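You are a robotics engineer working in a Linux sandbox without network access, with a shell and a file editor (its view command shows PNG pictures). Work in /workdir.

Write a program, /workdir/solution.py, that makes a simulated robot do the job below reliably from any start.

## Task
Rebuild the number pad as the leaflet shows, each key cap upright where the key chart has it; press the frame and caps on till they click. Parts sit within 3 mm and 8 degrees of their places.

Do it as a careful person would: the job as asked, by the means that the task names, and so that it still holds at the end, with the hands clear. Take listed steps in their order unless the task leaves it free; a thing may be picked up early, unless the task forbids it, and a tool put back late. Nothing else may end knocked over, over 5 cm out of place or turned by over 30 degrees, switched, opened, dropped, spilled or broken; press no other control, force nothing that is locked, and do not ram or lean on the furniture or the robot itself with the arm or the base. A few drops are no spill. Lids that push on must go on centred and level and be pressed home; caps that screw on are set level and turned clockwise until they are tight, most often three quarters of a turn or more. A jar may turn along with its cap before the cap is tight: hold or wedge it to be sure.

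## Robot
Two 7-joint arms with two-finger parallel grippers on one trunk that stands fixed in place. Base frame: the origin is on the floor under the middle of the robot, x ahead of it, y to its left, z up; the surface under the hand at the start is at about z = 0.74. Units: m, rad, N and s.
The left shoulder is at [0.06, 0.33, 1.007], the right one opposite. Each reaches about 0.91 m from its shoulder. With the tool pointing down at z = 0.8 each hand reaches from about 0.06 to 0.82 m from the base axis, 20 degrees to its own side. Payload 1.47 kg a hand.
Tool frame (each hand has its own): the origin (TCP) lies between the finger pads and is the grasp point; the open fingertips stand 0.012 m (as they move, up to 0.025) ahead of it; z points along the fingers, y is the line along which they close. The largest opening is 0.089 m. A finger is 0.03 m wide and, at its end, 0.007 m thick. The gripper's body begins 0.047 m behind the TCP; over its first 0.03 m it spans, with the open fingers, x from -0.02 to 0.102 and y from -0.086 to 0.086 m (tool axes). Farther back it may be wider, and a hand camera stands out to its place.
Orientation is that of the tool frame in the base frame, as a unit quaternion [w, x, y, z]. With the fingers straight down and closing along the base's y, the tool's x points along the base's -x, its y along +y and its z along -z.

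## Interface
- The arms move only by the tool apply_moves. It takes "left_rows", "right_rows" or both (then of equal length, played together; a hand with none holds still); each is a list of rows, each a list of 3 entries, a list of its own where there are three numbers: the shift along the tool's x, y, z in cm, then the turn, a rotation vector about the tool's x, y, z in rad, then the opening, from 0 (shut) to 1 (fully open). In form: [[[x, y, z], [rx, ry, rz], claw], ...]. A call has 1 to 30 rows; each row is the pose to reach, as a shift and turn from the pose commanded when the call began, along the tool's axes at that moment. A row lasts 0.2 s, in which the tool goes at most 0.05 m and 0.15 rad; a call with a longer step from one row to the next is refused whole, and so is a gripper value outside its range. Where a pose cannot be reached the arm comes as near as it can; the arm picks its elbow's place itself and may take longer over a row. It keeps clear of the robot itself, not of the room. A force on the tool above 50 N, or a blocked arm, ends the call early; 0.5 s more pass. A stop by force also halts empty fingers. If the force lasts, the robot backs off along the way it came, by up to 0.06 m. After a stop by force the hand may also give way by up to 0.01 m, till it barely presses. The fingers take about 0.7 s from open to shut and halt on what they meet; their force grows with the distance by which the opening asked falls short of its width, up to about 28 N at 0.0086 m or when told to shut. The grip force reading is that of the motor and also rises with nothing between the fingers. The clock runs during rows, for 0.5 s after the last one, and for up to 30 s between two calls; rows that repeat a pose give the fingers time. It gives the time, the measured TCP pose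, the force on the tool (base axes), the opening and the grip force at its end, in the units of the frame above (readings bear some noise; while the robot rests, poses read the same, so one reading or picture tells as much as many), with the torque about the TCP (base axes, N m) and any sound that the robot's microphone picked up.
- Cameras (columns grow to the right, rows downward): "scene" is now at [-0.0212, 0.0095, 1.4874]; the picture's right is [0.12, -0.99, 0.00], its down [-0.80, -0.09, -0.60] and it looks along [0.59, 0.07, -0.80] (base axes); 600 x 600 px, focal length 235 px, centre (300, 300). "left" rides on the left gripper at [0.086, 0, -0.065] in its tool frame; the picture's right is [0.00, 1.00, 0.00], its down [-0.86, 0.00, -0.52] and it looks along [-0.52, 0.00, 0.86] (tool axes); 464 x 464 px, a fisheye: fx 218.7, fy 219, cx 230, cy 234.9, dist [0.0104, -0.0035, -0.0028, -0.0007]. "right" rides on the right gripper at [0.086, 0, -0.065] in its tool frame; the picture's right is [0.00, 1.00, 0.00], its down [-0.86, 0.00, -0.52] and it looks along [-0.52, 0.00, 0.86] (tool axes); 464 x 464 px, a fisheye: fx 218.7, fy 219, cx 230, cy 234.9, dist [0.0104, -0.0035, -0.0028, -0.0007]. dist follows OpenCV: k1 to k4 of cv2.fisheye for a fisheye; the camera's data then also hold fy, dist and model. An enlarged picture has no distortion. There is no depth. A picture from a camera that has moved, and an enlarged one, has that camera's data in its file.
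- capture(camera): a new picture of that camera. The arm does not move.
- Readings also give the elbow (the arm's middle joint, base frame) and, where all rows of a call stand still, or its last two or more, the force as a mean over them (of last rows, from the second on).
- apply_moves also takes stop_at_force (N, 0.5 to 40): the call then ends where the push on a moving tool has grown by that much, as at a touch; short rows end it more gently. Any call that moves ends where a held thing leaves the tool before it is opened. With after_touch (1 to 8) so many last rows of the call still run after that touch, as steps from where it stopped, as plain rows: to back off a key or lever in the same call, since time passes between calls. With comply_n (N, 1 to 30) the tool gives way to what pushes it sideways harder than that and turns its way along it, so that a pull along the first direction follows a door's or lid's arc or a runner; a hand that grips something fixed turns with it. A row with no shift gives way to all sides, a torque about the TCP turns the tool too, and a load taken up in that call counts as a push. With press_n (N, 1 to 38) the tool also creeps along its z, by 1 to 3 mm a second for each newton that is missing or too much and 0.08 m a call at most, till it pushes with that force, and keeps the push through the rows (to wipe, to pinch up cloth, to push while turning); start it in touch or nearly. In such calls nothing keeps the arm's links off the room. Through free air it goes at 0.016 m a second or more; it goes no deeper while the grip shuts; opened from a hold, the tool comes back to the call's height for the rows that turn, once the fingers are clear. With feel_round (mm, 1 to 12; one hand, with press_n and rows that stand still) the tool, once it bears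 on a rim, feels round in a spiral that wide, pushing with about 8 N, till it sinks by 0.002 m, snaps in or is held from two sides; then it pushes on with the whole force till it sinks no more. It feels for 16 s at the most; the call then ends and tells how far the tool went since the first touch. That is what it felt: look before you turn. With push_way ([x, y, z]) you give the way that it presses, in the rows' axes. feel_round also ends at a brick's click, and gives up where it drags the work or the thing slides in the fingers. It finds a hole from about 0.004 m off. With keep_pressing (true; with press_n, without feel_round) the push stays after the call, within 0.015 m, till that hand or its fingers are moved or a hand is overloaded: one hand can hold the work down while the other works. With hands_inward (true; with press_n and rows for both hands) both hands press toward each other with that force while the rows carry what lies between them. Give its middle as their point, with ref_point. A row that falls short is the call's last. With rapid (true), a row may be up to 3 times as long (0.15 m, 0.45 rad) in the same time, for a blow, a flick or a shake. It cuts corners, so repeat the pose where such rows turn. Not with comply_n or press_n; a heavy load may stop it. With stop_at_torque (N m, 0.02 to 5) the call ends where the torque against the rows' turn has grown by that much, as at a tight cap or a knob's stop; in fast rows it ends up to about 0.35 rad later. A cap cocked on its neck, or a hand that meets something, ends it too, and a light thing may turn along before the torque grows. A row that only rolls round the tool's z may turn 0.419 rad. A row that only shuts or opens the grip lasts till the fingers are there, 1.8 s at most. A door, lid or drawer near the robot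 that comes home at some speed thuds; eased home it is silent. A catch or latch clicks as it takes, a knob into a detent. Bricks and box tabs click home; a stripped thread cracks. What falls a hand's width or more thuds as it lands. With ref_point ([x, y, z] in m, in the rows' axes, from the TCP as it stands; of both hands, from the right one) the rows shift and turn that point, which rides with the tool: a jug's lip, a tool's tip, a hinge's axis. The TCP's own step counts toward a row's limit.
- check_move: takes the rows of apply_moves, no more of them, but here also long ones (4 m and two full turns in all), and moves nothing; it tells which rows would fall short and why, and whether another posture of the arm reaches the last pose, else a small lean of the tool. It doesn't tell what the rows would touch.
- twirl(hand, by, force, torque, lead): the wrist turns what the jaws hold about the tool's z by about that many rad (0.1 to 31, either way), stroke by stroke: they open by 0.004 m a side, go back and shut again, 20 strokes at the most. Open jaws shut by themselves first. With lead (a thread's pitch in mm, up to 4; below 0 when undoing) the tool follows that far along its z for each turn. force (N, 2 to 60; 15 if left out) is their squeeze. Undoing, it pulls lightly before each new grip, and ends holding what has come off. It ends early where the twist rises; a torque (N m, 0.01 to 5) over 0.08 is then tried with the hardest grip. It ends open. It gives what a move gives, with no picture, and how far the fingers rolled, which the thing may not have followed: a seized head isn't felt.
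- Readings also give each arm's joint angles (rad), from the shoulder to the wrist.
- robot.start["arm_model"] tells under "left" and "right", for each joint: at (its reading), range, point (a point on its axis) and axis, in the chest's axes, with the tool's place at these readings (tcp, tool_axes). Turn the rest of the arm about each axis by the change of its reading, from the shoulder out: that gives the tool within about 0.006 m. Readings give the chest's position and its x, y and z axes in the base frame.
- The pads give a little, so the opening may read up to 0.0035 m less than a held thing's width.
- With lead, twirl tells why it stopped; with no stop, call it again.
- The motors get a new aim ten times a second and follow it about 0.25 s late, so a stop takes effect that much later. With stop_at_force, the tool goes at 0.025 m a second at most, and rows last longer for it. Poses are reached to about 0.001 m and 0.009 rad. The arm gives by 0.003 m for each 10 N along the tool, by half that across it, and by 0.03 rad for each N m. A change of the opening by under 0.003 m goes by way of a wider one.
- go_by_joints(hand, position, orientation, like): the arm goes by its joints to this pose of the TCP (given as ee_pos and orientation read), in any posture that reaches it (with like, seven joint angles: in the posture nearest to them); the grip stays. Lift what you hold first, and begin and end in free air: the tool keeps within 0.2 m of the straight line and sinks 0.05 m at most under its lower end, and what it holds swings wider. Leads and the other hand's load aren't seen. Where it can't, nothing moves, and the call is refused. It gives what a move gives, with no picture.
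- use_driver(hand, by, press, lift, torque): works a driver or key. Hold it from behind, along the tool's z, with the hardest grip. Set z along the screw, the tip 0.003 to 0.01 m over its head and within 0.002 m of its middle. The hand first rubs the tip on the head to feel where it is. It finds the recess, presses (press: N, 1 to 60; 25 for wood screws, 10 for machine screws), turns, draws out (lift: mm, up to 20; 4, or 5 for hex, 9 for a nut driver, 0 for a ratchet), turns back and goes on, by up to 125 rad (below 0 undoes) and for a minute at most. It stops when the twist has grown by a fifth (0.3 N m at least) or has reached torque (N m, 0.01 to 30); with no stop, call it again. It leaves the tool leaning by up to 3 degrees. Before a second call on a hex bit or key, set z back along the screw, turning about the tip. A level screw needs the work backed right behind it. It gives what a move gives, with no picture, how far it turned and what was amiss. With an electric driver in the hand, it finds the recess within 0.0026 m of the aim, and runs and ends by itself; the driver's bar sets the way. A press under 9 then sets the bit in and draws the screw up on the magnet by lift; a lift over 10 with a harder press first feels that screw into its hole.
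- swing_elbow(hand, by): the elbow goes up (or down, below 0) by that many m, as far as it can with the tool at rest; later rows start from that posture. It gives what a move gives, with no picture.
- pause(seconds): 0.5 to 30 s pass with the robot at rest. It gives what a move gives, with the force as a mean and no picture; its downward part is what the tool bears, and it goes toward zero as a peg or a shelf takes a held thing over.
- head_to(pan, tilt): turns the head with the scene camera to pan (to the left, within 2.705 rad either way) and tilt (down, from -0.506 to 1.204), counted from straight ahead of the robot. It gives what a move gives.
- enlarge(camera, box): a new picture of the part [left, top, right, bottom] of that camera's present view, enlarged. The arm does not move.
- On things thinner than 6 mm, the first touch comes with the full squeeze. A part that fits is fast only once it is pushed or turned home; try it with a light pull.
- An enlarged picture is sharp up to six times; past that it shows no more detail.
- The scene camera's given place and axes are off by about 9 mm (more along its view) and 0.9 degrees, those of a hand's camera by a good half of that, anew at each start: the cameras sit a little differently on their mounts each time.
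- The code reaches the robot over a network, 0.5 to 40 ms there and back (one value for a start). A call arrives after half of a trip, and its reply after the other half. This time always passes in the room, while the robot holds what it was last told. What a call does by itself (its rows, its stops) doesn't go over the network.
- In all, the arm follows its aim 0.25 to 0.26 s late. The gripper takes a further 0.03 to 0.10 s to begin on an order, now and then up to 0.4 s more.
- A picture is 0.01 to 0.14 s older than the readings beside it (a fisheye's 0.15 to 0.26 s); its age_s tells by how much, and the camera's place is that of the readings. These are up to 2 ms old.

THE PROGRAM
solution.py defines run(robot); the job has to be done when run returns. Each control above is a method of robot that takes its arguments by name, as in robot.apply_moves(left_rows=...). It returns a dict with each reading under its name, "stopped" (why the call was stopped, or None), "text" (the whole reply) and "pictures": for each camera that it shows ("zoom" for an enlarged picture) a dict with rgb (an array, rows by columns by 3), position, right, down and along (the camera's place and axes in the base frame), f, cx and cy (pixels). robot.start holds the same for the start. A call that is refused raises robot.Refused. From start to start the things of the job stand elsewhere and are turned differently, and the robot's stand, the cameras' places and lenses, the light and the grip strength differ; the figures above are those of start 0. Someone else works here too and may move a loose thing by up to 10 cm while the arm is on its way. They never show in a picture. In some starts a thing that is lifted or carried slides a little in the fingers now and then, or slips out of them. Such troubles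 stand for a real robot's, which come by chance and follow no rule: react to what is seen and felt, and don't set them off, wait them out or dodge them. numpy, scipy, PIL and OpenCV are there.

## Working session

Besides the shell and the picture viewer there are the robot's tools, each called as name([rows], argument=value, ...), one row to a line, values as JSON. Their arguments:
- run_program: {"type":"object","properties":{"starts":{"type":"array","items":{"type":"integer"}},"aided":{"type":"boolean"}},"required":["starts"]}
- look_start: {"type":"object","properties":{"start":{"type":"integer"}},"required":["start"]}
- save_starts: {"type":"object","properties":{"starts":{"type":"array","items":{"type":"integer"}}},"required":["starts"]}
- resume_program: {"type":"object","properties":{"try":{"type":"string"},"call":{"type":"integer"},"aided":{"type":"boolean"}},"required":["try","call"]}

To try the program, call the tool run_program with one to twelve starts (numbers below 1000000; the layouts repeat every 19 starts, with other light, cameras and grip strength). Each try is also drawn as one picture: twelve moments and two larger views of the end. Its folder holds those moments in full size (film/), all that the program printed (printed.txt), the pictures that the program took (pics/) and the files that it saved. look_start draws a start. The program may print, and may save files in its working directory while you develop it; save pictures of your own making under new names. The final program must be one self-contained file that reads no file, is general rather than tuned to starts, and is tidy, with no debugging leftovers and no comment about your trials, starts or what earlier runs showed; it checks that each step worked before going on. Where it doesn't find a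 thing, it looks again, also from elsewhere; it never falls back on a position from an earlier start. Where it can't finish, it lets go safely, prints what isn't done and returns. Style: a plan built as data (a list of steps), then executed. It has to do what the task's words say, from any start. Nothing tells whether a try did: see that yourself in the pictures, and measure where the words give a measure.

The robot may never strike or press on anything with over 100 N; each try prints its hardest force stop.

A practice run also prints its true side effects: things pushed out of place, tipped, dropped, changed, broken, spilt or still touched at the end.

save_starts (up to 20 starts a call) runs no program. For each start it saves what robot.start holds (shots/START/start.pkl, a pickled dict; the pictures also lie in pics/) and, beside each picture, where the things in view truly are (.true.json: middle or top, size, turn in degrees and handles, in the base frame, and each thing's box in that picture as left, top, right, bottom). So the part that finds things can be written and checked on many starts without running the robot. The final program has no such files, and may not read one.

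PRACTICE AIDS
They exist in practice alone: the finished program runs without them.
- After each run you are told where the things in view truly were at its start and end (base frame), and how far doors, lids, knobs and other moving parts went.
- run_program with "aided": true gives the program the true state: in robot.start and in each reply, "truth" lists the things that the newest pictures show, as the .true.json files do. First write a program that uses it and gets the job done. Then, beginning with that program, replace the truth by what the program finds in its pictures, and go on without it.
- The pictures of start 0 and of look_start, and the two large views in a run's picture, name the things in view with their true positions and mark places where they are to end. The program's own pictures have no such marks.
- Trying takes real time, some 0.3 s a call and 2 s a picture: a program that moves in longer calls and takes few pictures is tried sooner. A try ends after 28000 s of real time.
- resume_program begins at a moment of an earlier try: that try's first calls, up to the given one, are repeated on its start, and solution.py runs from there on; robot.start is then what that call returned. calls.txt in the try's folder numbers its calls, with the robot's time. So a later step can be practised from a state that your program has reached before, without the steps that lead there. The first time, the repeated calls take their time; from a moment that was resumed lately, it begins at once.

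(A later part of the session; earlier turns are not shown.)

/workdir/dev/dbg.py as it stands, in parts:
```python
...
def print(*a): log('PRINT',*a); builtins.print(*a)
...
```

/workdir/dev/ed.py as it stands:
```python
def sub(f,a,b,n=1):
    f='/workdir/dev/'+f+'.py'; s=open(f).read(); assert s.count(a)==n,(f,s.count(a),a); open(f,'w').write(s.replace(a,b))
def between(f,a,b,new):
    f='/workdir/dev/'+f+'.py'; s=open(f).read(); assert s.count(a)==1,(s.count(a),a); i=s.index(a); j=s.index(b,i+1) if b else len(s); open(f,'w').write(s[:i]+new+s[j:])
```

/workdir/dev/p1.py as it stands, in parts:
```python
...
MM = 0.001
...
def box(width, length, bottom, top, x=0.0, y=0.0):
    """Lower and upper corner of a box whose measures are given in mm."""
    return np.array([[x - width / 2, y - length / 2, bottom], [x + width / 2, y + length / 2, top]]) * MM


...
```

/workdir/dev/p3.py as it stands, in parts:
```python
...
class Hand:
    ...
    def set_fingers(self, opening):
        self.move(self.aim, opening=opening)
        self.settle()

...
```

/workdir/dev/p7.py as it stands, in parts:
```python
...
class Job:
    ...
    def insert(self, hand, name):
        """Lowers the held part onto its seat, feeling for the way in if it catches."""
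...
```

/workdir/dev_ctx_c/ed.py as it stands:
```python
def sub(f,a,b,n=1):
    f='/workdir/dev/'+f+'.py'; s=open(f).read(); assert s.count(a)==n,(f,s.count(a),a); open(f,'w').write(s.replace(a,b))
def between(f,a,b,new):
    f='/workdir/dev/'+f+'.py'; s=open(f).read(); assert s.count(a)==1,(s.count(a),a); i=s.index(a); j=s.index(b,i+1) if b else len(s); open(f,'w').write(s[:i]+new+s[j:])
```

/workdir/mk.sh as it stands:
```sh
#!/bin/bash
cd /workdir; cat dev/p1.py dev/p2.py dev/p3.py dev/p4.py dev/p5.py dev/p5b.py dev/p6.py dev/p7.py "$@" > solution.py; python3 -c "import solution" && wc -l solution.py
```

View /workdir/runs/032_start80/film.png

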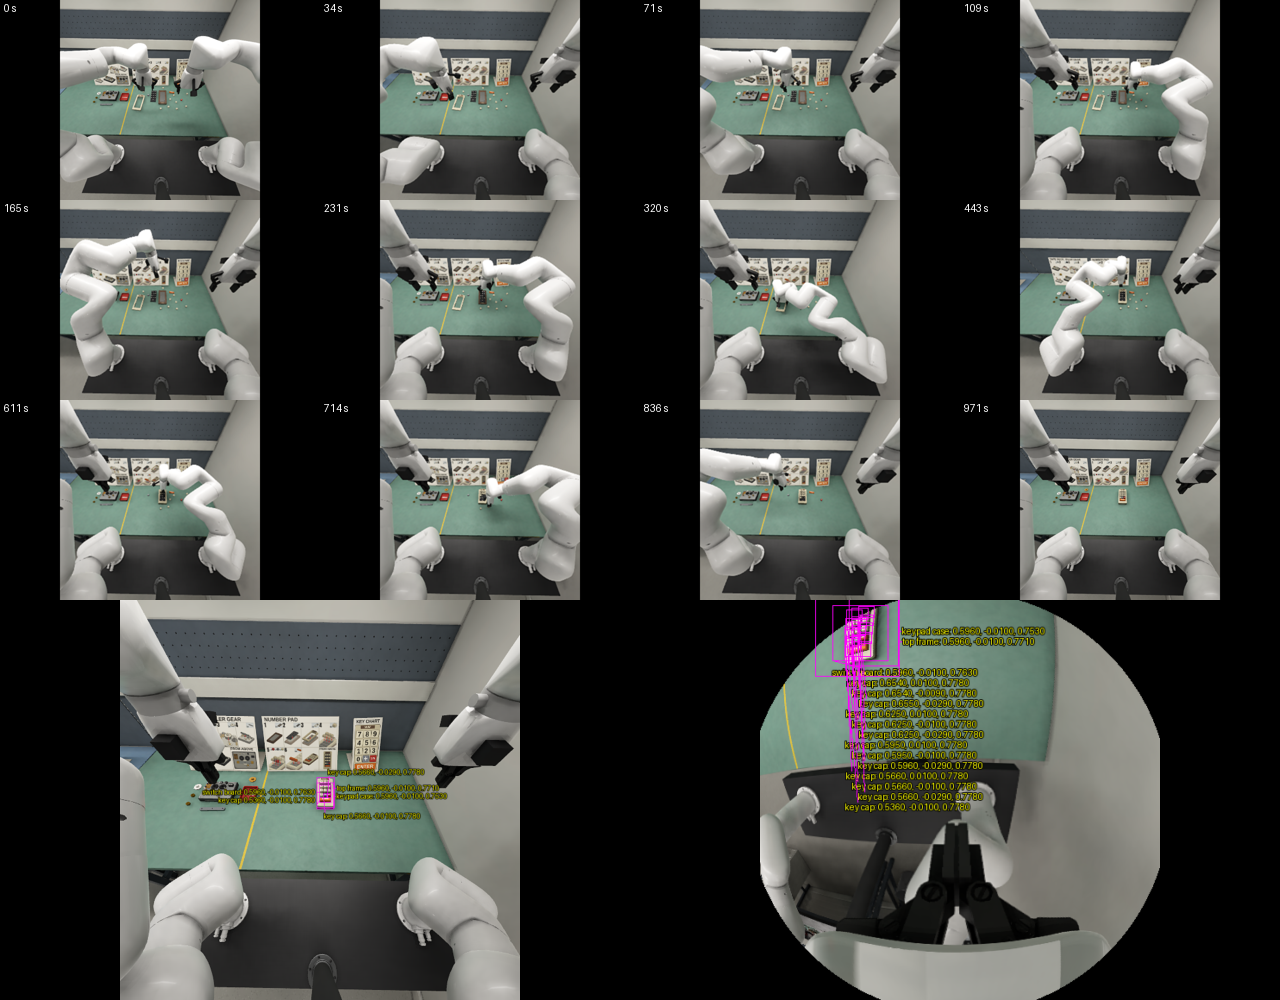

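```bash
cd /workdir && cat dev/dbg.py | head -120; ./mk.sh dev/dbg.py
```

```text
# ---- development wrappers
import pickle,time,traceback,builtins
np.set_printoptions(precision=1,suppress=True,linewidth=200)
TRACE=open('trace.txt','w') if 'runs' in __import__('os').getcwd() or __import__('os').getcwd()!='/workdir' else None
T0=time.time(); CLOCK=[0,0]; DUMP=[]
def log(*a): open('log.txt','a').write(f'{CLOCK[0]:6.1f} #{CLOCK[1]} '+' '.join(map(str,a))+'\n')
def print(*a): log('PRINT',*a); builtins.print(*a)
def six(M): return np.r_[M[:3,3]*1000,np.degrees(turn_of(M))]
class Spy:
    def __init__(s,r): s.r=r; s.start=r.start; s.Refused=r.Refused
    def __getattr__(s,n):
        def call(**k):
            CLOCK[1]+=1; o=getattr(s.r,n)(**k); CLOCK[0]=o.get('time',CLOCK[0])
            if o.get('truth'): t=o['truth']; TRUTH[0]=t['things'] if isinstance(t,dict) else t
            TRACE.write(f'#{CLOCK[1]} {n} '+str({a:(b if not a.endswith('rows') else (len(b),np.round(b[-1][0],2).tolist(),np.round(b[-1][1],3).tolist(),round(b[-1][2],3))) for a,b in k.items() if a not in('like','box','orientation')})+' -> '+' | '.join(l for l in o['text'].splitlines() if not any(w in l for w in('elbow','chest','head pan','picture')))+'\n'); TRACE.flush()
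            h=[l for l in o['text'].splitlines() if l.startswith('heard')]
            if o.get('stopped') or h: log('   ',n,'STOP' if o.get('stopped') else '',str(o.get('stopped') or '')[:110],h)
            return o
        return call
def spy(cls,name,after=None,before=None):
    f=getattr(cls,name)
    def g(*a,**k):
        if before: before(*a,**k)
        r=f(*a,**k)
        if after: after(r,*a,**k)
        return r
    setattr(cls,name,g)
def dumpview(v): return dict(side=v.hand.side,gap=v.gap,rgb=v.rgb.astype(np.uint8),focus=v.focus,centre=v.centre,reading=v.reading,level=v.hand.level,mount=v.hand.mount,call=CLOCK[1])
_fit=fit; LAST=[None]
def fit(view,shape,guess,reach,freedom=ON_BENCH,screens=()):
    r=_fit(view,shape,guess,reach,freedom,screens); LAST[0]=(r[1],six(inv(guess)@r[0]),view.grain(guess)*1000); return r
_rec=recognise
def recognise(view,shapes,guess,*a,**k):
    m=_rec(view,shapes,guess,*a,**k); log('    rec',list(shapes)[:2],guess[:2,3]*1000,m and (m.name,round(float(m.score),2),six(inv(guess)@m.place)),'grain %.2f'%(view.grain(guess)*1000)); return m
_mf=mount_from
def mount_from(h,*a):
    r=_mf(h,*a); log('    mount',h.side,six(inv(h.given_mount)@r[0]),'miss %.2f'%(r[2]*1000)); return r
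JOB=[None]
def photo(v,h,pts,**k):
    j=JOB[0]; DUMP.append(dict(dumpview(v),who=[f.name for f in traceback.extract_stack() if f.name in vars(Job) ][-3:],points=pts,places=dict(j.bench.places),wanted=list(j.wanted),fitted=list(j.fitted),truth=TRUTH[0],held=j.carried and j.carried[0],grip=h.grip))
spy(Hand,'photograph',after=photo)
spy(Job,'__init__',after=lambda r,j,*a:JOB.__setitem__(0,j))
spy(Job,'check_pad',after=lambda r,j,h,n:log('  pad share %.2f'%LAST[0][0],LAST[0][1],'grain %.2f'%LAST[0][2]))
spy(Job,'check_grip',after=lambda r,j,h:log('  grip share %.2f'%LAST[0][0],six(j.carried[1].tool@h.grip),'gap %.1f'%(h.gap*1000)))
spy(Job,'sits_home',after=lambda r,j,h,n:log('  home',n,r,LAST[0] and ('%.2f'%LAST[0][0],LAST[0][1])))
spy(Job,'pick_up',before=lambda j,n,p,*a:log('PICK',n,p.hand.side,'cost %.1f rank %.1f'%(p.cost,p.grip.rank),'final' if p.grip.final else 'stage',j.bench.places[n][:2,3]*1000),after=lambda r,j,n,p,*a:log('  picked',r,'gap %.1f'%(p.hand.gap*1000)))
spy(Job,'set_down',before=lambda j,h,s,*a:log('  set down',s[:2,3]*1000))
spy(Job,'insert',after=lambda r,j,h,n:log('  inserted',n,six(inv(j.seat(n))@h.tool@h.grip)))
spy(Job,'press',after=lambda r,j,n,f:log('  pressed',n,f,j.clicks_owing()))
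spy(Hand,'feel_round',after=lambda r,h,f:log('  felt round'))
spy(Job,'feel_bench',after=lambda r,j:log('levels',[round(float(h.level),4) for h in j.hands.values()]))
spy(Job,'recover',before=lambda j:log('RECOVER'))
TRUTH=[None]
def against(name,P):
    t=TRUTH[0]
    if not t: return ''
    c=mapped(P,SHAPES[name].middle)+UP*0.74; x=min((x for x in t if name not in KEYS or x['name']=='key cap'),key=lambda x:norm(x['centre']-c))
    return f"err {(c-x['centre'])*1000} true tilt {x.get('tilt')}"
def tilt(P): return 'tilt %.0f'%np.degrees(np.arccos(np.clip(P[2,2],-1,1)))
def on_pad(j,n,P): return mapped(inv(j.bench.places['case'])@P,SHAPES[n].middle)*1000
spy(Job,'look_round',after=lambda r,j,n,f,reg:log('  LOOK',n,len(r[1]),'views size',np.ptp(reg,axis=0)[:2]*1000,'score %.2f'%r[0].score,on_pad(j,n,r[0].place),tilt(r[0].place),against(n,r[0].place)))
spy(Job,'sight',after=lambda r,j,n:log('  SIGHT',n,r))
spy(Job,'pinch',before=lambda j,n,r:log('  PINCH',n,r.hand.side,'cost %.1f open %.0f lean %.2f lay %.2f'%(r.pinch.cost,r.pinch.opening*1000,np.arcsin(r.pinch.tool[2,0]),np.arcsin(r.pinch.lay[2,0])),'then',tilt(r.pinch.lay@inv(r.pinch.tool)@j.bench.places[n]),'spot',r.spot[:2,3]*1000))
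spy(Job,'take_stock',after=lambda r,j:log('  STOCK missing',r,'odd',[np.round(o[:2]*1000).tolist() for o in j.bench.oddities][:8]))
spy(Hand,'align',after=lambda r,h,g,*a,**k:norm((h.tool-g)[:3,3])>0.8*MM and log('    align off',(h.tool-g)[:3,3]*1000))
CKPT=[]
def checkpoint(j,where):
    held=[(s,j.carried[0],h.grip) for s,h in j.hands.items() if h.held]
    c=dict(call=CLOCK[1],where=where,places=dict(j.bench.places),wanted=list(j.wanted),fitted=list(getattr(j,'fitted',[n for n in PARTS if n not in j.wanted])),seen_free=j.bench.seen_free,clutter=j.bench.clutter,hands={s:dict(mount=h.mount,level=h.level) for s,h in j.hands.items()},held=held[0] if held else None)
    if not CKPT:
        c['start']=dict(j.robot.start,pictures={k:dict(p,rgb=np.zeros((464,1))) for k,p in j.robot.start['pictures'].items()})
    CKPT.append(c)
for _n in ('fetch','recover','insert','press','calibrate','pick_up','secure','pinch'): spy(Job,_n,before=lambda j,*a,_n=_n,**k:checkpoint(j,(_n,*[x for x in a if isinstance(x,str)])))
def finish():
    DUMP[:]=[d for d in DUMP if d["who"][-1:]!=["scan"]]
    log('END real %.0f'%(time.time()-T0)); pickle.dump(DUMP,open('views.pkl','wb')); pickle.dump(CKPT,open('ckpt.pkl','wb'))
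_run=run
def run(robot):
    try: _run(Spy(robot))
    finally: finish()
1838 solution.py
```

run_program(starts=[80], aided=true)

```text
start 80: the program ran to its end; ended at 870 s after 735 calls; force stops 0; side effects: none; picture: runs/033_start80/film.png
truly, at the start (base frame, m): keypad case middle [0.596, -0.01, 0.753], turned -90.0 degrees; switch board middle [0.613, 0.088, 0.746], turned -91.0 degrees; top frame middle [0.521, 0.234, 0.752], turned -96.0 degrees; key cap middle [0.738, -0.017, 0.746], turned -55.0 degrees; key cap middle [0.534, -0.152, 0.746], turned -19.0 degrees; key cap middle [0.452, -0.151, 0.746], turned 111.0 degrees; key cap middle [0.675, 0.208, 0.746], turned -76.0 degrees; key cap middle [0.481, -0.248, 0.746], turned 134.0 degrees; key cap middle [0.652, -0.287, 0.746], turned 139.0 degrees; key cap middle [0.569, -0.092, 0.746], turned -7.0 degrees; key cap middle [0.473, -0.07, 0.746], turned 100.0 degrees; key cap middle [0.45, 0.008, 0.746], turned -163.0 degrees; key cap middle [0.627, -0.136, 0.746], turned 130.0 degrees; key cap middle [0.623, 0.147, 0.746], turned 161.0 degrees; key cap middle [0.565, -0.212, 0.746], turned -25.0 degrees; key cap middle [0.669, -0.115, 0.746], turned -100.0 degrees
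truly, at the end (base frame, m): keypad case middle [0.596, -0.01, 0.753], turned -90.0 degrees; switch board middle [0.596, -0.01, 0.763], turned -90.0 degrees; top frame middle [0.596, -0.01, 0.771], turned -90.0 degrees; key cap middle [0.654, 0.01, 0.778], turned -90.0 degrees; key cap middle [0.654, -0.01, 0.778], turned -93.0 degrees; key cap middle [0.654, -0.029, 0.778], turned -90.0 degrees; key cap middle [0.624, 0.01, 0.778], turned -90.0 degrees; key cap middle [0.624, -0.01, 0.778], turned -90.0 degrees; key cap middle [0.624, -0.029, 0.778], turned -90.0 degrees; key cap middle [0.595, 0.01, 0.778], turned -90.0 degrees; key cap middle [0.595, -0.01, 0.778], turned -90.0 degrees; key cap middle [0.595, -0.029, 0.778], turned -90.0 degrees; key cap middle [0.565, 0.009, 0.778], turned -89.0 degrees; key cap middle [0.565, -0.01, 0.778], turned -90.0 degrees; key cap middle [0.565, -0.03, 0.778], turned -90.0 degrees; key cap middle [0.536, -0.01, 0.778], turned -90.0 degrees
The number pad is rebuilt.
```

```bash
cd /workdir && awk '{print $4}' runs/032_start80/calls.txt | sort | uniq -c; awk 'NF>4' runs/032_start80/calls.txt | head; ls runs/032_start80/pics | wc -l; ls runs/032_start80/pics | sed -n 1,10p; ls runs/032_start80/film; sed -n 100,290p runs/032_start80/calls.txt | awk '{printf "%s:%s:%s ", $1,$2,substr($4,1,2)} END {print ""}'
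```

```text
    317 apply_moves
    142 enlarge
    200 go_by_joints
    140 pause
290
000_left.json
000_left.png
000_right.json
000_right.png
000_scene.json
000_scene.png
010_zoom.json
010_zoom.png
011_zoom.json
011_zoom.png
00_0s.png
01_34s.png
02_71s.png
03_109s.png
04_165s.png
05_231s.png
06_320s.png
07_443s.png
08_611s.png
09_714s.png
10_836s.png
11_971s.png
100:138.1:en 101:140.0:en 102:142.1:en 103:144.1:en 104:146.8:en 105:149.0:en 106:155.5:en 107:158.8:go 108:159.5:ap 109:160.5:pa 110:160.5:en 111:160.6:en 112:162.7:en 113:164.7:en 114:166.5:en 115:168.2:en 116:169.9:en 117:171.5:en 118:176.5:go 119:179.4:go 120:181.7:go 121:182.5:ap 122:183.5:pa 123:183.5:en 124:186.5:go 125:187.6:pa 126:187.6:en 127:189.8:go 128:192.0:go 129:194.2:go 130:196.0:go 131:197.0:pa 132:197.0:en 133:198.3:ap 134:199.3:ap 135:200.0:ap 136:202.3:ap 137:203.8:ap 138:204.8:pa 139:205.9:ap 140:206.8:go 141:207.7:go 142:208.8:pa 143:208.8:en 144:210.1:ap 145:211.2:pa 146:211.2:en 147:211.9:ap 148:214.8:ap 149:215.8:pa 150:216.8:ap 151:217.8:pa 152:218.9:ap 153:219.7:ap 154:220.9:go 155:222.2:go 156:224.1:go 157:225.2:go 158:227.1:go 159:229.3:go 160:230.9:go 161:231.9:pa 162:231.9:en 163:232.1:en 164:233.9:go 165:236.1:go 166:238.6:go 167:240.0:go 168:241.0:pa 169:241.0:en 170:242.4:ap 171:243.3:ap 172:246.3:ap 173:247.5:ap 174:248.6:pa 175:249.9:ap 176:250.9:pa 177:252.0:ap 178:253.0:go 179:254.1:pa 180:254.1:en 181:255.2:pa 182:256.2:pa 183:258.8:go 184:259.6:ap 185:260.6:pa 186:260.6:en 187:261.2:en 188:261.7:en 189:262.0:en 190:263.7:en 191:265.2:en 192:266.5:en 193:268.1:en 194:269.5:en 195:271.1:en 196:272.5:en 197:274.2:en 198:276.0:en 199:281.1:en 200:284.0:go 201:284.7:ap 202:285.8:pa 203:285.8:en 204:285.9:en 205:287.3:en 206:288.7:en 207:290.1:en 208:291.8:en 209:293.5:en 210:294.8:en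 211:299.2:go 212:301.3:go 213:303.6:go 214:304.4:ap 215:305.4:pa 216:305.4:en 217:308.2:go 218:309.3:pa 219:309.3:en 220:312.8:go 221:313.9:pa 222:313.9:en 223:315.2:ap 224:316.1:ap 225:317.0:ap 226:320.0:ap 227:321.4:ap 228:322.4:pa 229:323.6:ap 230:325.2:go 231:326.5:go 232:328.3:go 233:329.8:go 234:330.8:pa 235:330.9:en 236:332.0:ap 237:333.0:pa 238:333.0:en 239:333.8:ap 240:334.5:ap 241:338.6:ap 242:339.7:pa 243:340.4:ap 244:341.4:pa 245:342.5:ap 246:343.3:ap 247:344.1:go 248:346.5:go 249:347.8:ap 250:348.7:ap 251:349.5:ap 252:352.8:ap 253:353.8:pa 254:354.9:ap 255:356.4:go 256:357.7:go 257:358.6:ap 258:359.5:ap 259:360.2:ap 260:360.9:ap 261:361.7:ap 262:365.0:ap 263:366.0:pa 264:367.1:ap 265:369.0:go 266:370.0:pa 267:370.1:en 268:370.2:en 269:374.0:go 270:376.3:go 271:377.3:pa 272:377.3:en 273:378.9:ap 274:379.8:ap 275:380.6:ap 276:382.7:ap 277:383.6:ap 278:384.6:pa 279:385.8:ap 280:386.8:go 281:388.9:ap 282:390.8:ap 283:391.8:ap 284:392.8:pa 285:393.9:ap 286:395.0:ap 287:396.6:go 288:398.2:go 289:399.8:go 290:401.2:go 
```

```bash
cd /workdir && cat lg.sh; ./lg.sh runs/033_start80 | sed -n 1,70p | cut -c1-170
```

```text
#!/bin/bash
# condensed log of the newest runs (or the named one)
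cd /workdir; for r in ${@:-$(ls -td runs/* | head -1)}; do echo "== $r"; grep -E "DROP|LOOK|SIGHT|PINCH|STOCK|PRINT|heard: (pop|thud)|left the tool.*\[|PICK|picked False|home .* False|END" $r/log.txt | sed 's/; the commanded pose.*one//' | cut -c1-175; done
== runs/033_start80
  26.5 #20   STOCK missing [] odd []
 176.7 #123   STOCK missing [] odd []
 180.8 #126 PICK board left cost 2.7 rank 0.0 final [611.9  87. ]
 224.7 #163 PICK frame left cost 1.1 rank 0.0 final [520.6 233.5]
 273.6 #202 PICK 7 right cost 7.0 rank 2.2 stage [736.7 -18.2]
 298.1 #220 PICK 7 left cost 2.3 rank 0.2 final [710.  90.]
 348.8 #265 PICK 8 right cost 1.1 rank 0.0 final [ 532.7 -151.8]
 398.2 #308 PICK 9 right cost 0.4 rank 0.0 final [ 450.5 -150.4]
 438.2 #341 PICK 4 left cost 0.9 rank 0.0 final [674.1 207.6]
 483.6 #380 PICK 5 right cost 0.8 rank 0.0 final [ 479.7 -247.7]
 528.1 #420 PICK 6 right cost 0.3 rank 0.0 final [ 650.2 -286.7]
 564.2 #452 PICK 1 right cost 3.4 rank 0.0 final [567.8 -93.2]
 602.6 #487 PICK 2 right cost 3.7 rank 0.0 final [471.8 -71. ]
 644.3 #523 PICK 3 right cost 0.6 rank 0.0 final [449.    7.4]
 684.6 #561 PICK 0 right cost 2.5 rank 0.5 final [ 625.7 -136. ]
 723.9 #596 PICK + left cost 0.7 rank 0.0 final [621.8 146.9]
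 769.5 #636 PICK DEL right cost 0.7 rank 0.0 final [ 563.4 -211.9]
 815.8 #678 PICK ENTER right cost 0.4 rank 0.0 final [ 668.3 -115.3]
 869.6 #735 PRINT The number pad is rebuilt.
 869.6 #735 END real 1046
```

```bash
cd /workdir && cat > solution.py <<'E'
def run(robot):
    print(robot.start["text"][:1500])
E
ls runs/032_start80/pics | grep -E '^(16|17|18)[0-9].*png' | tr '\n' ' '
```

```text
171_zoom.png 174_zoom.png 
```

resume_program(try="032_start80", call=173)

```text
start 80: the program ran to its end; ended at 248 s after 0 calls; force stops 1, the hardest at 50 N; side effects: np frame is still touched; picture: runs/034_start80/film.png
truly, at the start (base frame, m): keypad case middle [0.596, -0.01, 0.753], turned -90.0 degrees; switch board middle [0.613, 0.088, 0.746], turned -91.0 degrees; top frame middle [0.521, 0.234, 0.752], turned -96.0 degrees; key cap middle [0.738, -0.017, 0.746], turned -55.0 degrees; key cap middle [0.534, -0.152, 0.746], turned -19.0 degrees; key cap middle [0.452, -0.151, 0.746], turned 111.0 degrees; key cap middle [0.675, 0.208, 0.746], turned -76.0 degrees; key cap middle [0.481, -0.248, 0.746], turned 134.0 degrees; key cap middle [0.652, -0.287, 0.746], turned 139.0 degrees; key cap middle [0.569, -0.092, 0.746], turned -7.0 degrees; key cap middle [0.473, -0.07, 0.746], turned 100.0 degrees; key cap middle [0.45, 0.008, 0.746], turned -163.0 degrees; key cap middle [0.627, -0.136, 0.746], turned 130.0 degrees; key cap middle [0.623, 0.147, 0.746], turned 161.0 degrees; key cap middle [0.565, -0.212, 0.746], turned -25.0 degrees; key cap middle [0.669, -0.115, 0.746], turned -100.0 degrees
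truly, at the end (base frame, m): keypad case middle [0.596, -0.01, 0.753], turned -90.0 degrees; switch board middle [0.596, -0.01, 0.763], turned -90.0 degrees; top frame middle [0.506, 0.196, 0.753], turned -96.0 degrees; key cap middle [0.738, -0.017, 0.746], turned -55.0 degrees; key cap middle [0.534, -0.152, 0.746], turned -19.0 degrees; key cap middle [0.452, -0.151, 0.746], turned 111.0 degrees; key cap middle [0.675, 0.208, 0.746], turned -76.0 degrees; key cap middle [0.481, -0.248, 0.746], turned 134.0 degrees; key cap middle [0.652, -0.287, 0.746], turned 139.0 degrees; key cap middle [0.569, -0.092, 0.746], turned -7.0 degrees; key cap middle [0.473, -0.07, 0.746], turned 100.0 degrees; key cap middle [0.45, 0.008, 0.746], turned -163.0 degrees; key cap middle [0.627, -0.136, 0.746], turned 130.0 degrees; key cap middle [0.623, 0.147, 0.746], turned 161.0 degrees; key cap middle [0.565, -0.212, 0.746], turned -25.0 degrees; key cap middle [0.669, -0.115, 0.746], turned -100.0 degrees
time: 247.5
left_ee_pos: [0.5235, 0.2318, 0.7653]
left_orientation: [0.0, 0.998, -0.055, 0.0]
left_wrist_force: [-0.2, -0.2, 0.4]
left_mean force: [-1.25, -0.27, 6.85]
left_torque: [0.03, 0.12, 0.0]
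left_finger_gap: 0.0117
left_gripper_force: 23.1
left_joint angles: [0.492, 0.374, -0.276, 2.229, 0.187, 0.56, -0.035]
left_elbow: [0.2034, 0.2702, 1.2617]
right_ee_pos: [0.2797, -0.2702, 1.2006]
right_orientation: [-0.003, 1.0, 0.002, 0.0]
right_wrist_force: [0.7, 0.0, -0.1]
right_mean force: [-0.07, 0.01, -0.41]
right_torque: [0.0, 0.02, 0.0]
right_finger_gap: 0.0889
right_gripper_force: 0.2
right_joint angles: [-0.714, -0.846, 0.403, 1.92, 0.335, 2.005, -0.297]
right_elbow: [-0.0663, -0.1924, 1.2361]
left joints allow a turn about the tool's z of: [3.84, -3.665]
chest position: [-0.0001, 0.0, 1.007]
chest axes: [[1.0, 0.0, 0.0], [0.0, 1.0, 0.0], [0.0, 0.0, 1.0]]
head pan, tilt: [0.017, 0.916]
stops so far: 1, the hardest at 50 N
stopped in row 1 (left hand): the force on the tool passed its limit at 50 N (the readings are from after the stop); the commanded pose is now the measured one
```

View /workdir/runs/032_start88/film.png

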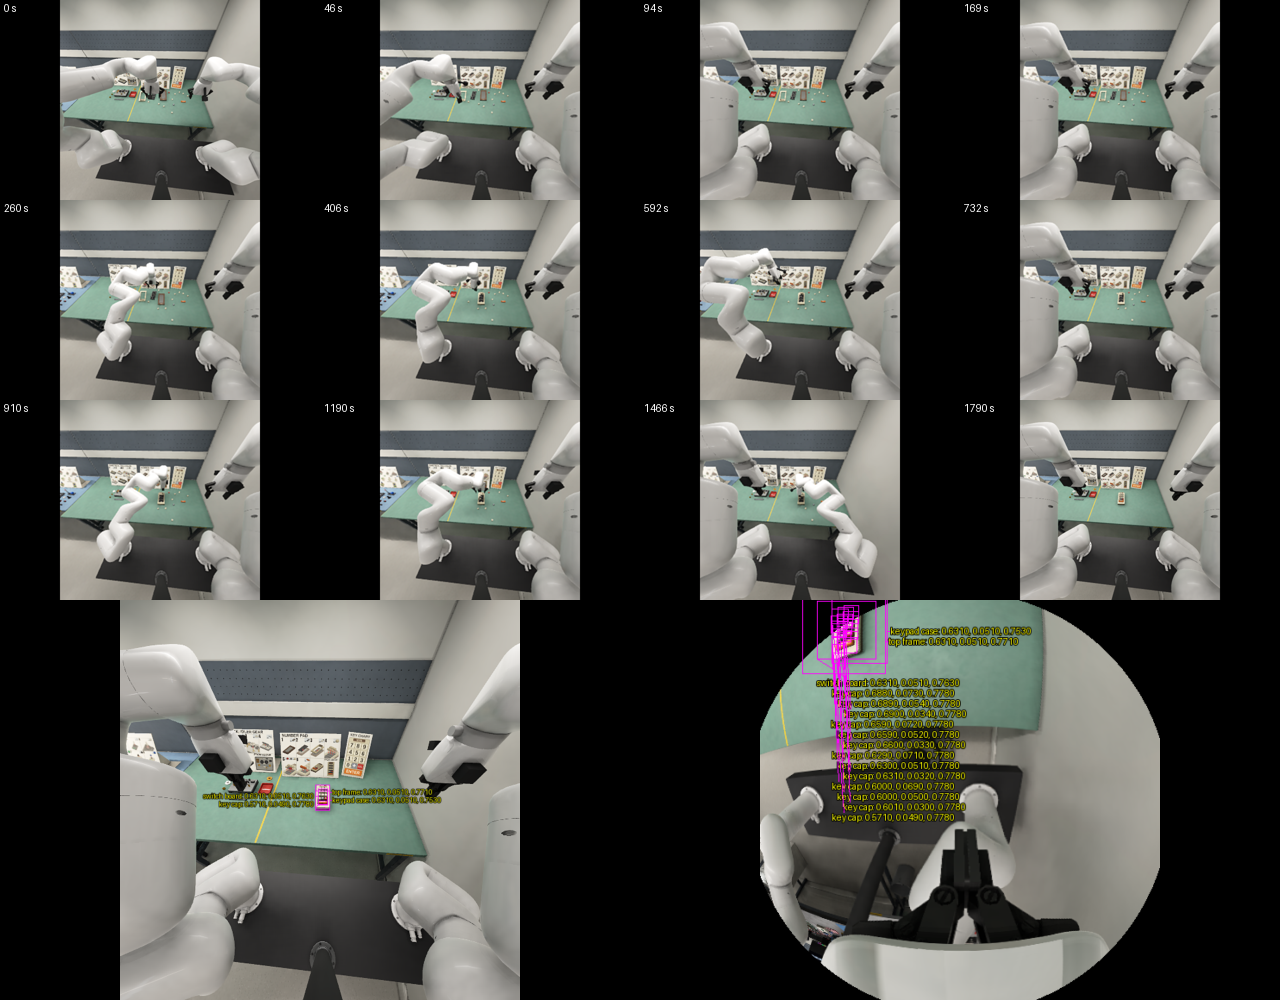

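```bash
cd /workdir && cp backup/solution_032.py solution.py; cat dev/chaos.py; cat /tmp/p.py; grep -n "set_fingers(0)\|opening=0" dev/p*.py
```

```text
# ---- forced drops, for testing the recovery
_insert=Job.insert; DROPPED=set(); CH=[None]
def chaos(job,hand,name):
    if CH[0] is None: CH[0]=np.random.default_rng(int(abs(job.bench.places['case'][:2,3].sum())*1e7)%100000)
    rng=CH[0]
    if name not in DROPPED and rng.random()<(P_CAP if name in KEYS else P_BIG):
        grip=job.carried[1]; case=job.bench.places['case']
        for _ in range(30):
            kind=rng.choice(['seat','pad','side']) if name in KEYS else 'big'
            xy={'seat':SEATS[name][:2]+rng.normal(0,0.009,2),'pad':rng.uniform([-0.04,-0.09],[0.04,0.09]),'side':[rng.choice([-1,1])*rng.uniform(0.045,0.07),rng.uniform(-0.11,0.11)],'big':rng.normal(0,[0.035,0.03])*rng.choice([0.15,1,1])}[kind]
            spin=turn(0,0,rng.normal(0,0.15 if kind=='seat' else 0.25 if kind=='big' else 0.8))
            lean=turn(*rng.normal(0,0.3 if kind in('pad','side') else 0.0,2),0)
            goal=raised(case@pose((*xy,SEATS[name][2]),lean@spin)@grip.tool,LIFT+0.006*(kind in('pad','side')))
            if hand.reaches(goal,0.01) and job.bench.clearance(mapped(goal,hand.skin()))>0.008: break
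        else: return _insert(job,hand,name)
        DROPPED.add(name); job.travel(hand,goal); log('DROP',name,kind,np.array(xy)*1000)
        on=pose([*rng.normal(0,0.0 if kind in('seat','big') else 0.012,2),0])@goal
        hand.move(on,opening=hand.gap+0.012 if name in KEYS else OPEN); hand.settle(); hand.move(raised(hand.aim,0.02)); hand.set_fingers(0)
        raise Trouble('forced drop')
    return _insert(job,hand,name)
Job.insert=chaos
P_CAP=0.4; P_BIG=0.5
dev/p7.py:126:            hand.go(raised(tool, 0.025), opening=0)
dev/p7.py:228:            hand.set_fingers(0)
dev/p7.py:357:            hand.go(raised(tool, 0.02), opening=0)
dev/p7.py:477:            hand.set_fingers(0)
```

```bash
cd /workdir && python3 - <<'E'
import sys; sys.path.insert(0,'/workdir/dev')
from ed import sub
sub('p7','''            hand.set_fingers(0)
            if -4.5 * MM''','''            hand.set_fingers(max(grip.width - SQUEEZE, 0))
            if -4.5 * MM''')
sub('p7','''NEARBY = box(60, 60, 0, 20)
''','''NEARBY = box(60, 60, 0, 20)
SQUEEZE = 18 * MM  # gives the full grip; were wide fingers to shut on nothing, their tips would swing into the bench
''')
E
./mk.sh dev/dbg.py /tmp/p.py dev/chaos.py
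```

```text
1862 solution.py
```

run_program(starts=[59,61,63,68], aided=true)

```text
start 59: the program ran to its end; ended at 2617 s after 1865 calls; force stops 0; side effects: none; picture: runs/035_start59/film.png
truly, at the start (base frame, m): keypad case middle [0.653, -0.051, 0.753], turned -106.0 degrees; switch board middle [0.566, 0.069, 0.746], turned -86.0 degrees; top frame middle [0.65, 0.175, 0.752], turned -93.0 degrees; key cap middle [0.5, -0.121, 0.746], turned 164.0 degrees; key cap middle [0.523, -0.226, 0.746], turned 133.0 degrees; key cap middle [0.475, -0.181, 0.746], turned 180.0 degrees; key cap middle [0.665, -0.263, 0.746], turned 91.0 degrees; key cap middle [0.408, -0.077, 0.746], turned -46.0 degrees; key cap middle [0.488, -0.349, 0.746], turned -75.0 degrees; key cap middle [0.606, -0.207, 0.746], turned 43.0 degrees; key cap middle [0.433, -0.313, 0.746], turned -15.0 degrees; key cap middle [0.58, -0.355, 0.746], turned 67.0 degrees; key cap middle [0.449, -0.231, 0.746], turned 37.0 degrees; key cap middle [0.676, -0.181, 0.746], turned 21.0 degrees; key cap middle [0.476, -0.075, 0.746], turned -33.0 degrees; key cap middle [0.374, -0.282, 0.746], turned -84.0 degrees
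truly, at the end (base frame, m): keypad case middle [0.635, -0.043, 0.753], turned -109.0 degrees; switch board middle [0.635, -0.042, 0.763], turned -108.0 degrees; top frame middle [0.635, -0.043, 0.771], turned -108.0 degrees; key cap middle [0.696, -0.042, 0.778], turned -108.0 degrees; key cap middle [0.69, -0.061, 0.778], turned -108.0 degrees; key cap middle [0.684, -0.079, 0.778], turned -109.0 degrees; key cap middle [0.668, -0.033, 0.778], turned -108.0 degrees; key cap middle [0.662, -0.051, 0.778], turned -108.0 degrees; key cap middle [0.656, -0.07, 0.778], turned -108.0 degrees; key cap middle [0.64, -0.024, 0.778], turned -108.0 degrees; key cap middle [0.634, -0.042, 0.778], turned -108.0 degrees; key cap middle [0.628, -0.061, 0.778], turned -107.0 degrees; key cap middle [0.612, -0.014, 0.778], turned -109.0 degrees; key cap middle [0.606, -0.033, 0.778], turned -108.0 degrees; key cap middle [0.6, -0.051, 0.778], turned -108.0 degrees; key cap middle [0.578, -0.023, 0.778], turned -108.0 degrees
Trouble while trying to set the switch board on the case's pegs: forced drop.
Trouble while trying to press on the cap 7: forced drop.
Trouble while trying to press on the cap 5: forced drop.
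Trouble while trying to press on the cap 0: forced drop.
Trouble while trying to press on the cap ENTER: forced drop.
The number pad is rebuilt.

start 61: the program ran to its end; ended at 4086 s after 3008 calls; force stops 0; side effects: none; picture: runs/035_start61/film.png
truly, at the start (base frame, m): keypad case middle [0.596, -0.01, 0.753], turned -90.0 degrees; switch board middle [0.613, 0.088, 0.746], turned -91.0 degrees; top frame middle [0.521, 0.234, 0.752], turned -96.0 degrees; key cap middle [0.738, -0.017, 0.746], turned -55.0 degrees; key cap middle [0.534, -0.152, 0.746], turned -19.0 degrees; key cap middle [0.452, -0.151, 0.746], turned 111.0 degrees; key cap middle [0.675, 0.208, 0.746], turned -76.0 degrees; key cap middle [0.481, -0.248, 0.746], turned 134.0 degrees; key cap middle [0.652, -0.287, 0.746], turned 139.0 degrees; key cap middle [0.569, -0.093, 0.746], turned -7.0 degrees; key cap middle [0.473, -0.071, 0.746], turned 100.0 degrees; key cap middle [0.45, 0.008, 0.746], turned -163.0 degrees; key cap middle [0.627, -0.136, 0.746], turned 130.0 degrees; key cap middle [0.623, 0.147, 0.746], turned 161.0 degrees; key cap middle [0.565, -0.212, 0.746], turned -25.0 degrees; key cap middle [0.669, -0.115, 0.746], turned -100.0 degrees
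truly, at the end (base frame, m): keypad case middle [0.596, -0.01, 0.753], turned -90.0 degrees; switch board middle [0.596, -0.01, 0.763], turned -90.0 degrees; top frame middle [0.596, -0.01, 0.771], turned -90.0 degrees; key cap middle [0.654, 0.01, 0.778], turned -91.0 degrees; key cap middle [0.654, -0.01, 0.778], turned -90.0 degrees; key cap middle [0.654, -0.029, 0.778], turned -90.0 degrees; key cap middle [0.624, 0.01, 0.778], turned -90.0 degrees; key cap middle [0.624, -0.01, 0.778], turned -89.0 degrees; key cap middle [0.624, -0.029, 0.778], turned -90.0 degrees; key cap middle [0.595, 0.01, 0.778], turned -90.0 degrees; key cap middle [0.595, -0.01, 0.778], turned -90.0 degrees; key cap middle [0.595, -0.029, 0.778], turned -90.0 degrees; key cap middle [0.565, 0.01, 0.778], turned -90.0 degrees; key cap middle [0.44, -0.019, 0.749], turned 83.0 degrees; key cap middle [0.565, -0.212, 0.746], turned -25.0 degrees; key cap middle [0.669, -0.115, 0.746], turned -100.0 degrees
Trouble while trying to set the switch board on the case's pegs: forced drop.
Trouble while trying to press on the cap 7: forced drop.
Trouble while trying to press on the cap 7: nothing is seen of 7.
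Trouble while trying to press on the cap 5: forced drop.
Trouble while trying to press on the cap 1: stopped (right hand): the held thing left the tool; the commanded pose is now the measured one.
Trouble while trying to press on the cap 3: forced drop.
Trouble while trying to press on the cap 0: stopped (right hand): the held thing left the tool; the commanded pose is now the measured one.
Trouble while trying to press on the cap 0: forced drop.
Trouble while trying to press on the cap +: forced drop.
Trouble while trying to press on the cap +: nothing is seen of +.
Trouble while trying to press on the cap +: nothing is seen of +.
Trouble while trying to press on the cap +: nothing is seen of +.
Trouble while trying to press on the cap +: nothing is seen of +.
Trouble while trying to press on the cap +: nothing is seen of +.
Trouble while trying to press on the cap +: nothing is seen of +.
Trouble while trying to press on the cap +: nothing is seen of +.
Not done: press on the cap +; press on the cap DEL; press on the cap ENTER; check the finished pad.

start 63: the program ran to its end; ended at 1369 s after 898 calls; force stops 0; side effects: none; picture: runs/035_start63/film.png
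truly, at the start (base frame, m): keypad case middle [0.657, 0.01, 0.753], turned -98.0 degrees; switch board middle [0.67, 0.12, 0.746], turned -84.0 degrees; top frame middle [0.641, 0.239, 0.752], turned -87.0 degrees; key cap middle [0.526, -0.03, 0.746], turned 48.0 degrees; key cap middle [0.642, -0.18, 0.746], turned -95.0 degrees; key cap middle [0.461, 0.067, 0.746], turned -68.0 degrees; key cap middle [0.42, -0.105, 0.746], turned -17.0 degrees; key cap middle [0.487, -0.193, 0.746], turned -9.0 degrees; key cap middle [0.475, 0.104, 0.746], turned -2.0 degrees; key cap middle [0.76, -0.086, 0.746], turned -178.0 degrees; key cap middle [0.532, 0.06, 0.746], turned -7.0 degrees; key cap middle [0.593, -0.082, 0.746], turned 148.0 degrees; key cap middle [0.541, -0.123, 0.746], turned 107.0 degrees; key cap middle [0.693, -0.087, 0.746], turned -90.0 degrees; key cap middle [0.582, -0.245, 0.746], turned 67.0 degrees; key cap middle [0.493, -0.293, 0.746], turned 4.0 degrees
truly, at the end (base frame, m): keypad case middle [0.62, 0.01, 0.753], turned -98.0 degrees; switch board middle [0.62, 0.01, 0.763], turned -98.0 degrees; top frame middle [0.64, 0.24, 0.752], turned -88.0 degrees; key cap middle [0.49, -0.07, 0.746], turned 48.0 degrees; key cap middle [0.642, -0.18, 0.746], turned -95.0 degrees; key cap middle [0.461, 0.067, 0.746], turned -68.0 degrees; key cap middle [0.42, -0.105, 0.746], turned -17.0 degrees; key cap middle [0.487, -0.193, 0.746], turned -9.0 degrees; key cap middle [0.475, 0.104, 0.746], turned -2.0 degrees; key cap middle [0.76, -0.086, 0.746], turned -178.0 degrees; key cap middle [0.53, 0.11, 0.746], turned -7.0 degrees; key cap middle [0.593, -0.082, 0.746], turned 148.0 degrees; key cap middle [0.541, -0.123, 0.746], turned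 107.0 degrees; key cap middle [0.678, -0.108, 0.746], turned -87.0 degrees; key cap middle [0.582, -0.245, 0.746], turned 67.0 degrees; key cap middle [0.493, -0.293, 0.746], turned 4.0 degrees
Trouble while trying to press the frame on: frame has slipped out of the fingers.
Trouble while trying to press the frame on: nothing is seen of frame.
Trouble while trying to press the frame on: nothing is seen of frame.
Trouble while trying to press the frame on: nothing is seen of frame.
Trouble while trying to press the frame on: nothing is seen of frame.
Trouble while trying to press the frame on: nothing is seen of frame.
Trouble while trying to press the frame on: nothing is seen of frame.
Trouble while trying to press the frame on: nothing is seen of frame.
Not done: press the frame on; press on the cap 7; press on the cap 8; press on the cap 9; press on the cap 4; press on the cap 5; press on the cap 6; press on the cap 1; press on the cap 2; press on the cap 3; press on the cap 0; press on the cap +; press on the cap DEL; press on the cap ENTER; check the finished pad.

start 68: the program ran to its end; ended at 1979 s after 1507 calls; force stops 0; side effects: none; picture: runs/035_start68/film.png
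truly, at the start (base frame, m): keypad case middle [0.568, 0.045, 0.753], turned 86.0 degrees; switch board middle [0.578, 0.187, 0.746], turned -86.0 degrees; top frame middle [0.579, 0.302, 0.752], turned -82.0 degrees; key cap middle [0.705, -0.088, 0.746], turned 31.0 degrees; key cap middle [0.617, -0.158, 0.746], turned 30.0 degrees; key cap middle [0.729, 0.126, 0.746], turned 173.0 degrees; key cap middle [0.64, -0.243, 0.746], turned -160.0 degrees; key cap middle [0.418, 0.057, 0.746], turned -106.0 degrees; key cap middle [0.658, -0.052, 0.746], turned -66.0 degrees; key cap middle [0.363, -0.1, 0.746], turned -31.0 degrees; key cap middle [0.606, -0.101, 0.746], turned 127.0 degrees; key cap middle [0.548, -0.048, 0.746], turned -153.0 degrees; key cap middle [0.405, -0.114, 0.746], turned -4.0 degrees; key cap middle [0.726, -0.002, 0.746], turned -88.0 degrees; key cap middle [0.371, 0.01, 0.746], turned -117.0 degrees; key cap middle [0.54, -0.184, 0.746], turned -38.0 degrees
truly, at the end (base frame, m): keypad case middle [0.568, 0.045, 0.753], turned 86.0 degrees; switch board middle [0.568, 0.045, 0.763], turned 86.0 degrees; top frame middle [0.568, 0.045, 0.771], turned 86.0 degrees; key cap middle [0.509, 0.03, 0.778], turned 86.0 degrees; key cap middle [0.51, 0.05, 0.778], turned 85.0 degrees; key cap middle [0.512, 0.069, 0.778], turned 86.0 degrees; key cap middle [0.538, 0.028, 0.778], turned 86.0 degrees; key cap middle [0.54, 0.048, 0.778], turned 86.0 degrees; key cap middle [0.541, 0.067, 0.778], turned 86.0 degrees; key cap middle [0.568, 0.026, 0.778], turned 86.0 degrees; key cap middle [0.569, 0.045, 0.778], turned 85.0 degrees; key cap middle [0.57, 0.065, 0.778], turned 85.0 degrees; key cap middle [0.597, 0.024, 0.778], turned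 86.0 degrees; key cap middle [0.598, 0.043, 0.778], turned 86.0 degrees; key cap middle [0.6, 0.063, 0.778], turned 86.0 degrees; key cap middle [0.628, 0.041, 0.778], turned 86.0 degrees
Trouble while trying to set the switch board on the case's pegs: forced drop.
Trouble while trying to press the frame on: forced drop.
Trouble while trying to press on the cap 5: forced drop.
Trouble while trying to press on the cap 5: 5 is not where it was.
Trouble while trying to press on the cap ENTER: forced drop.
The number pad is rebuilt.
```

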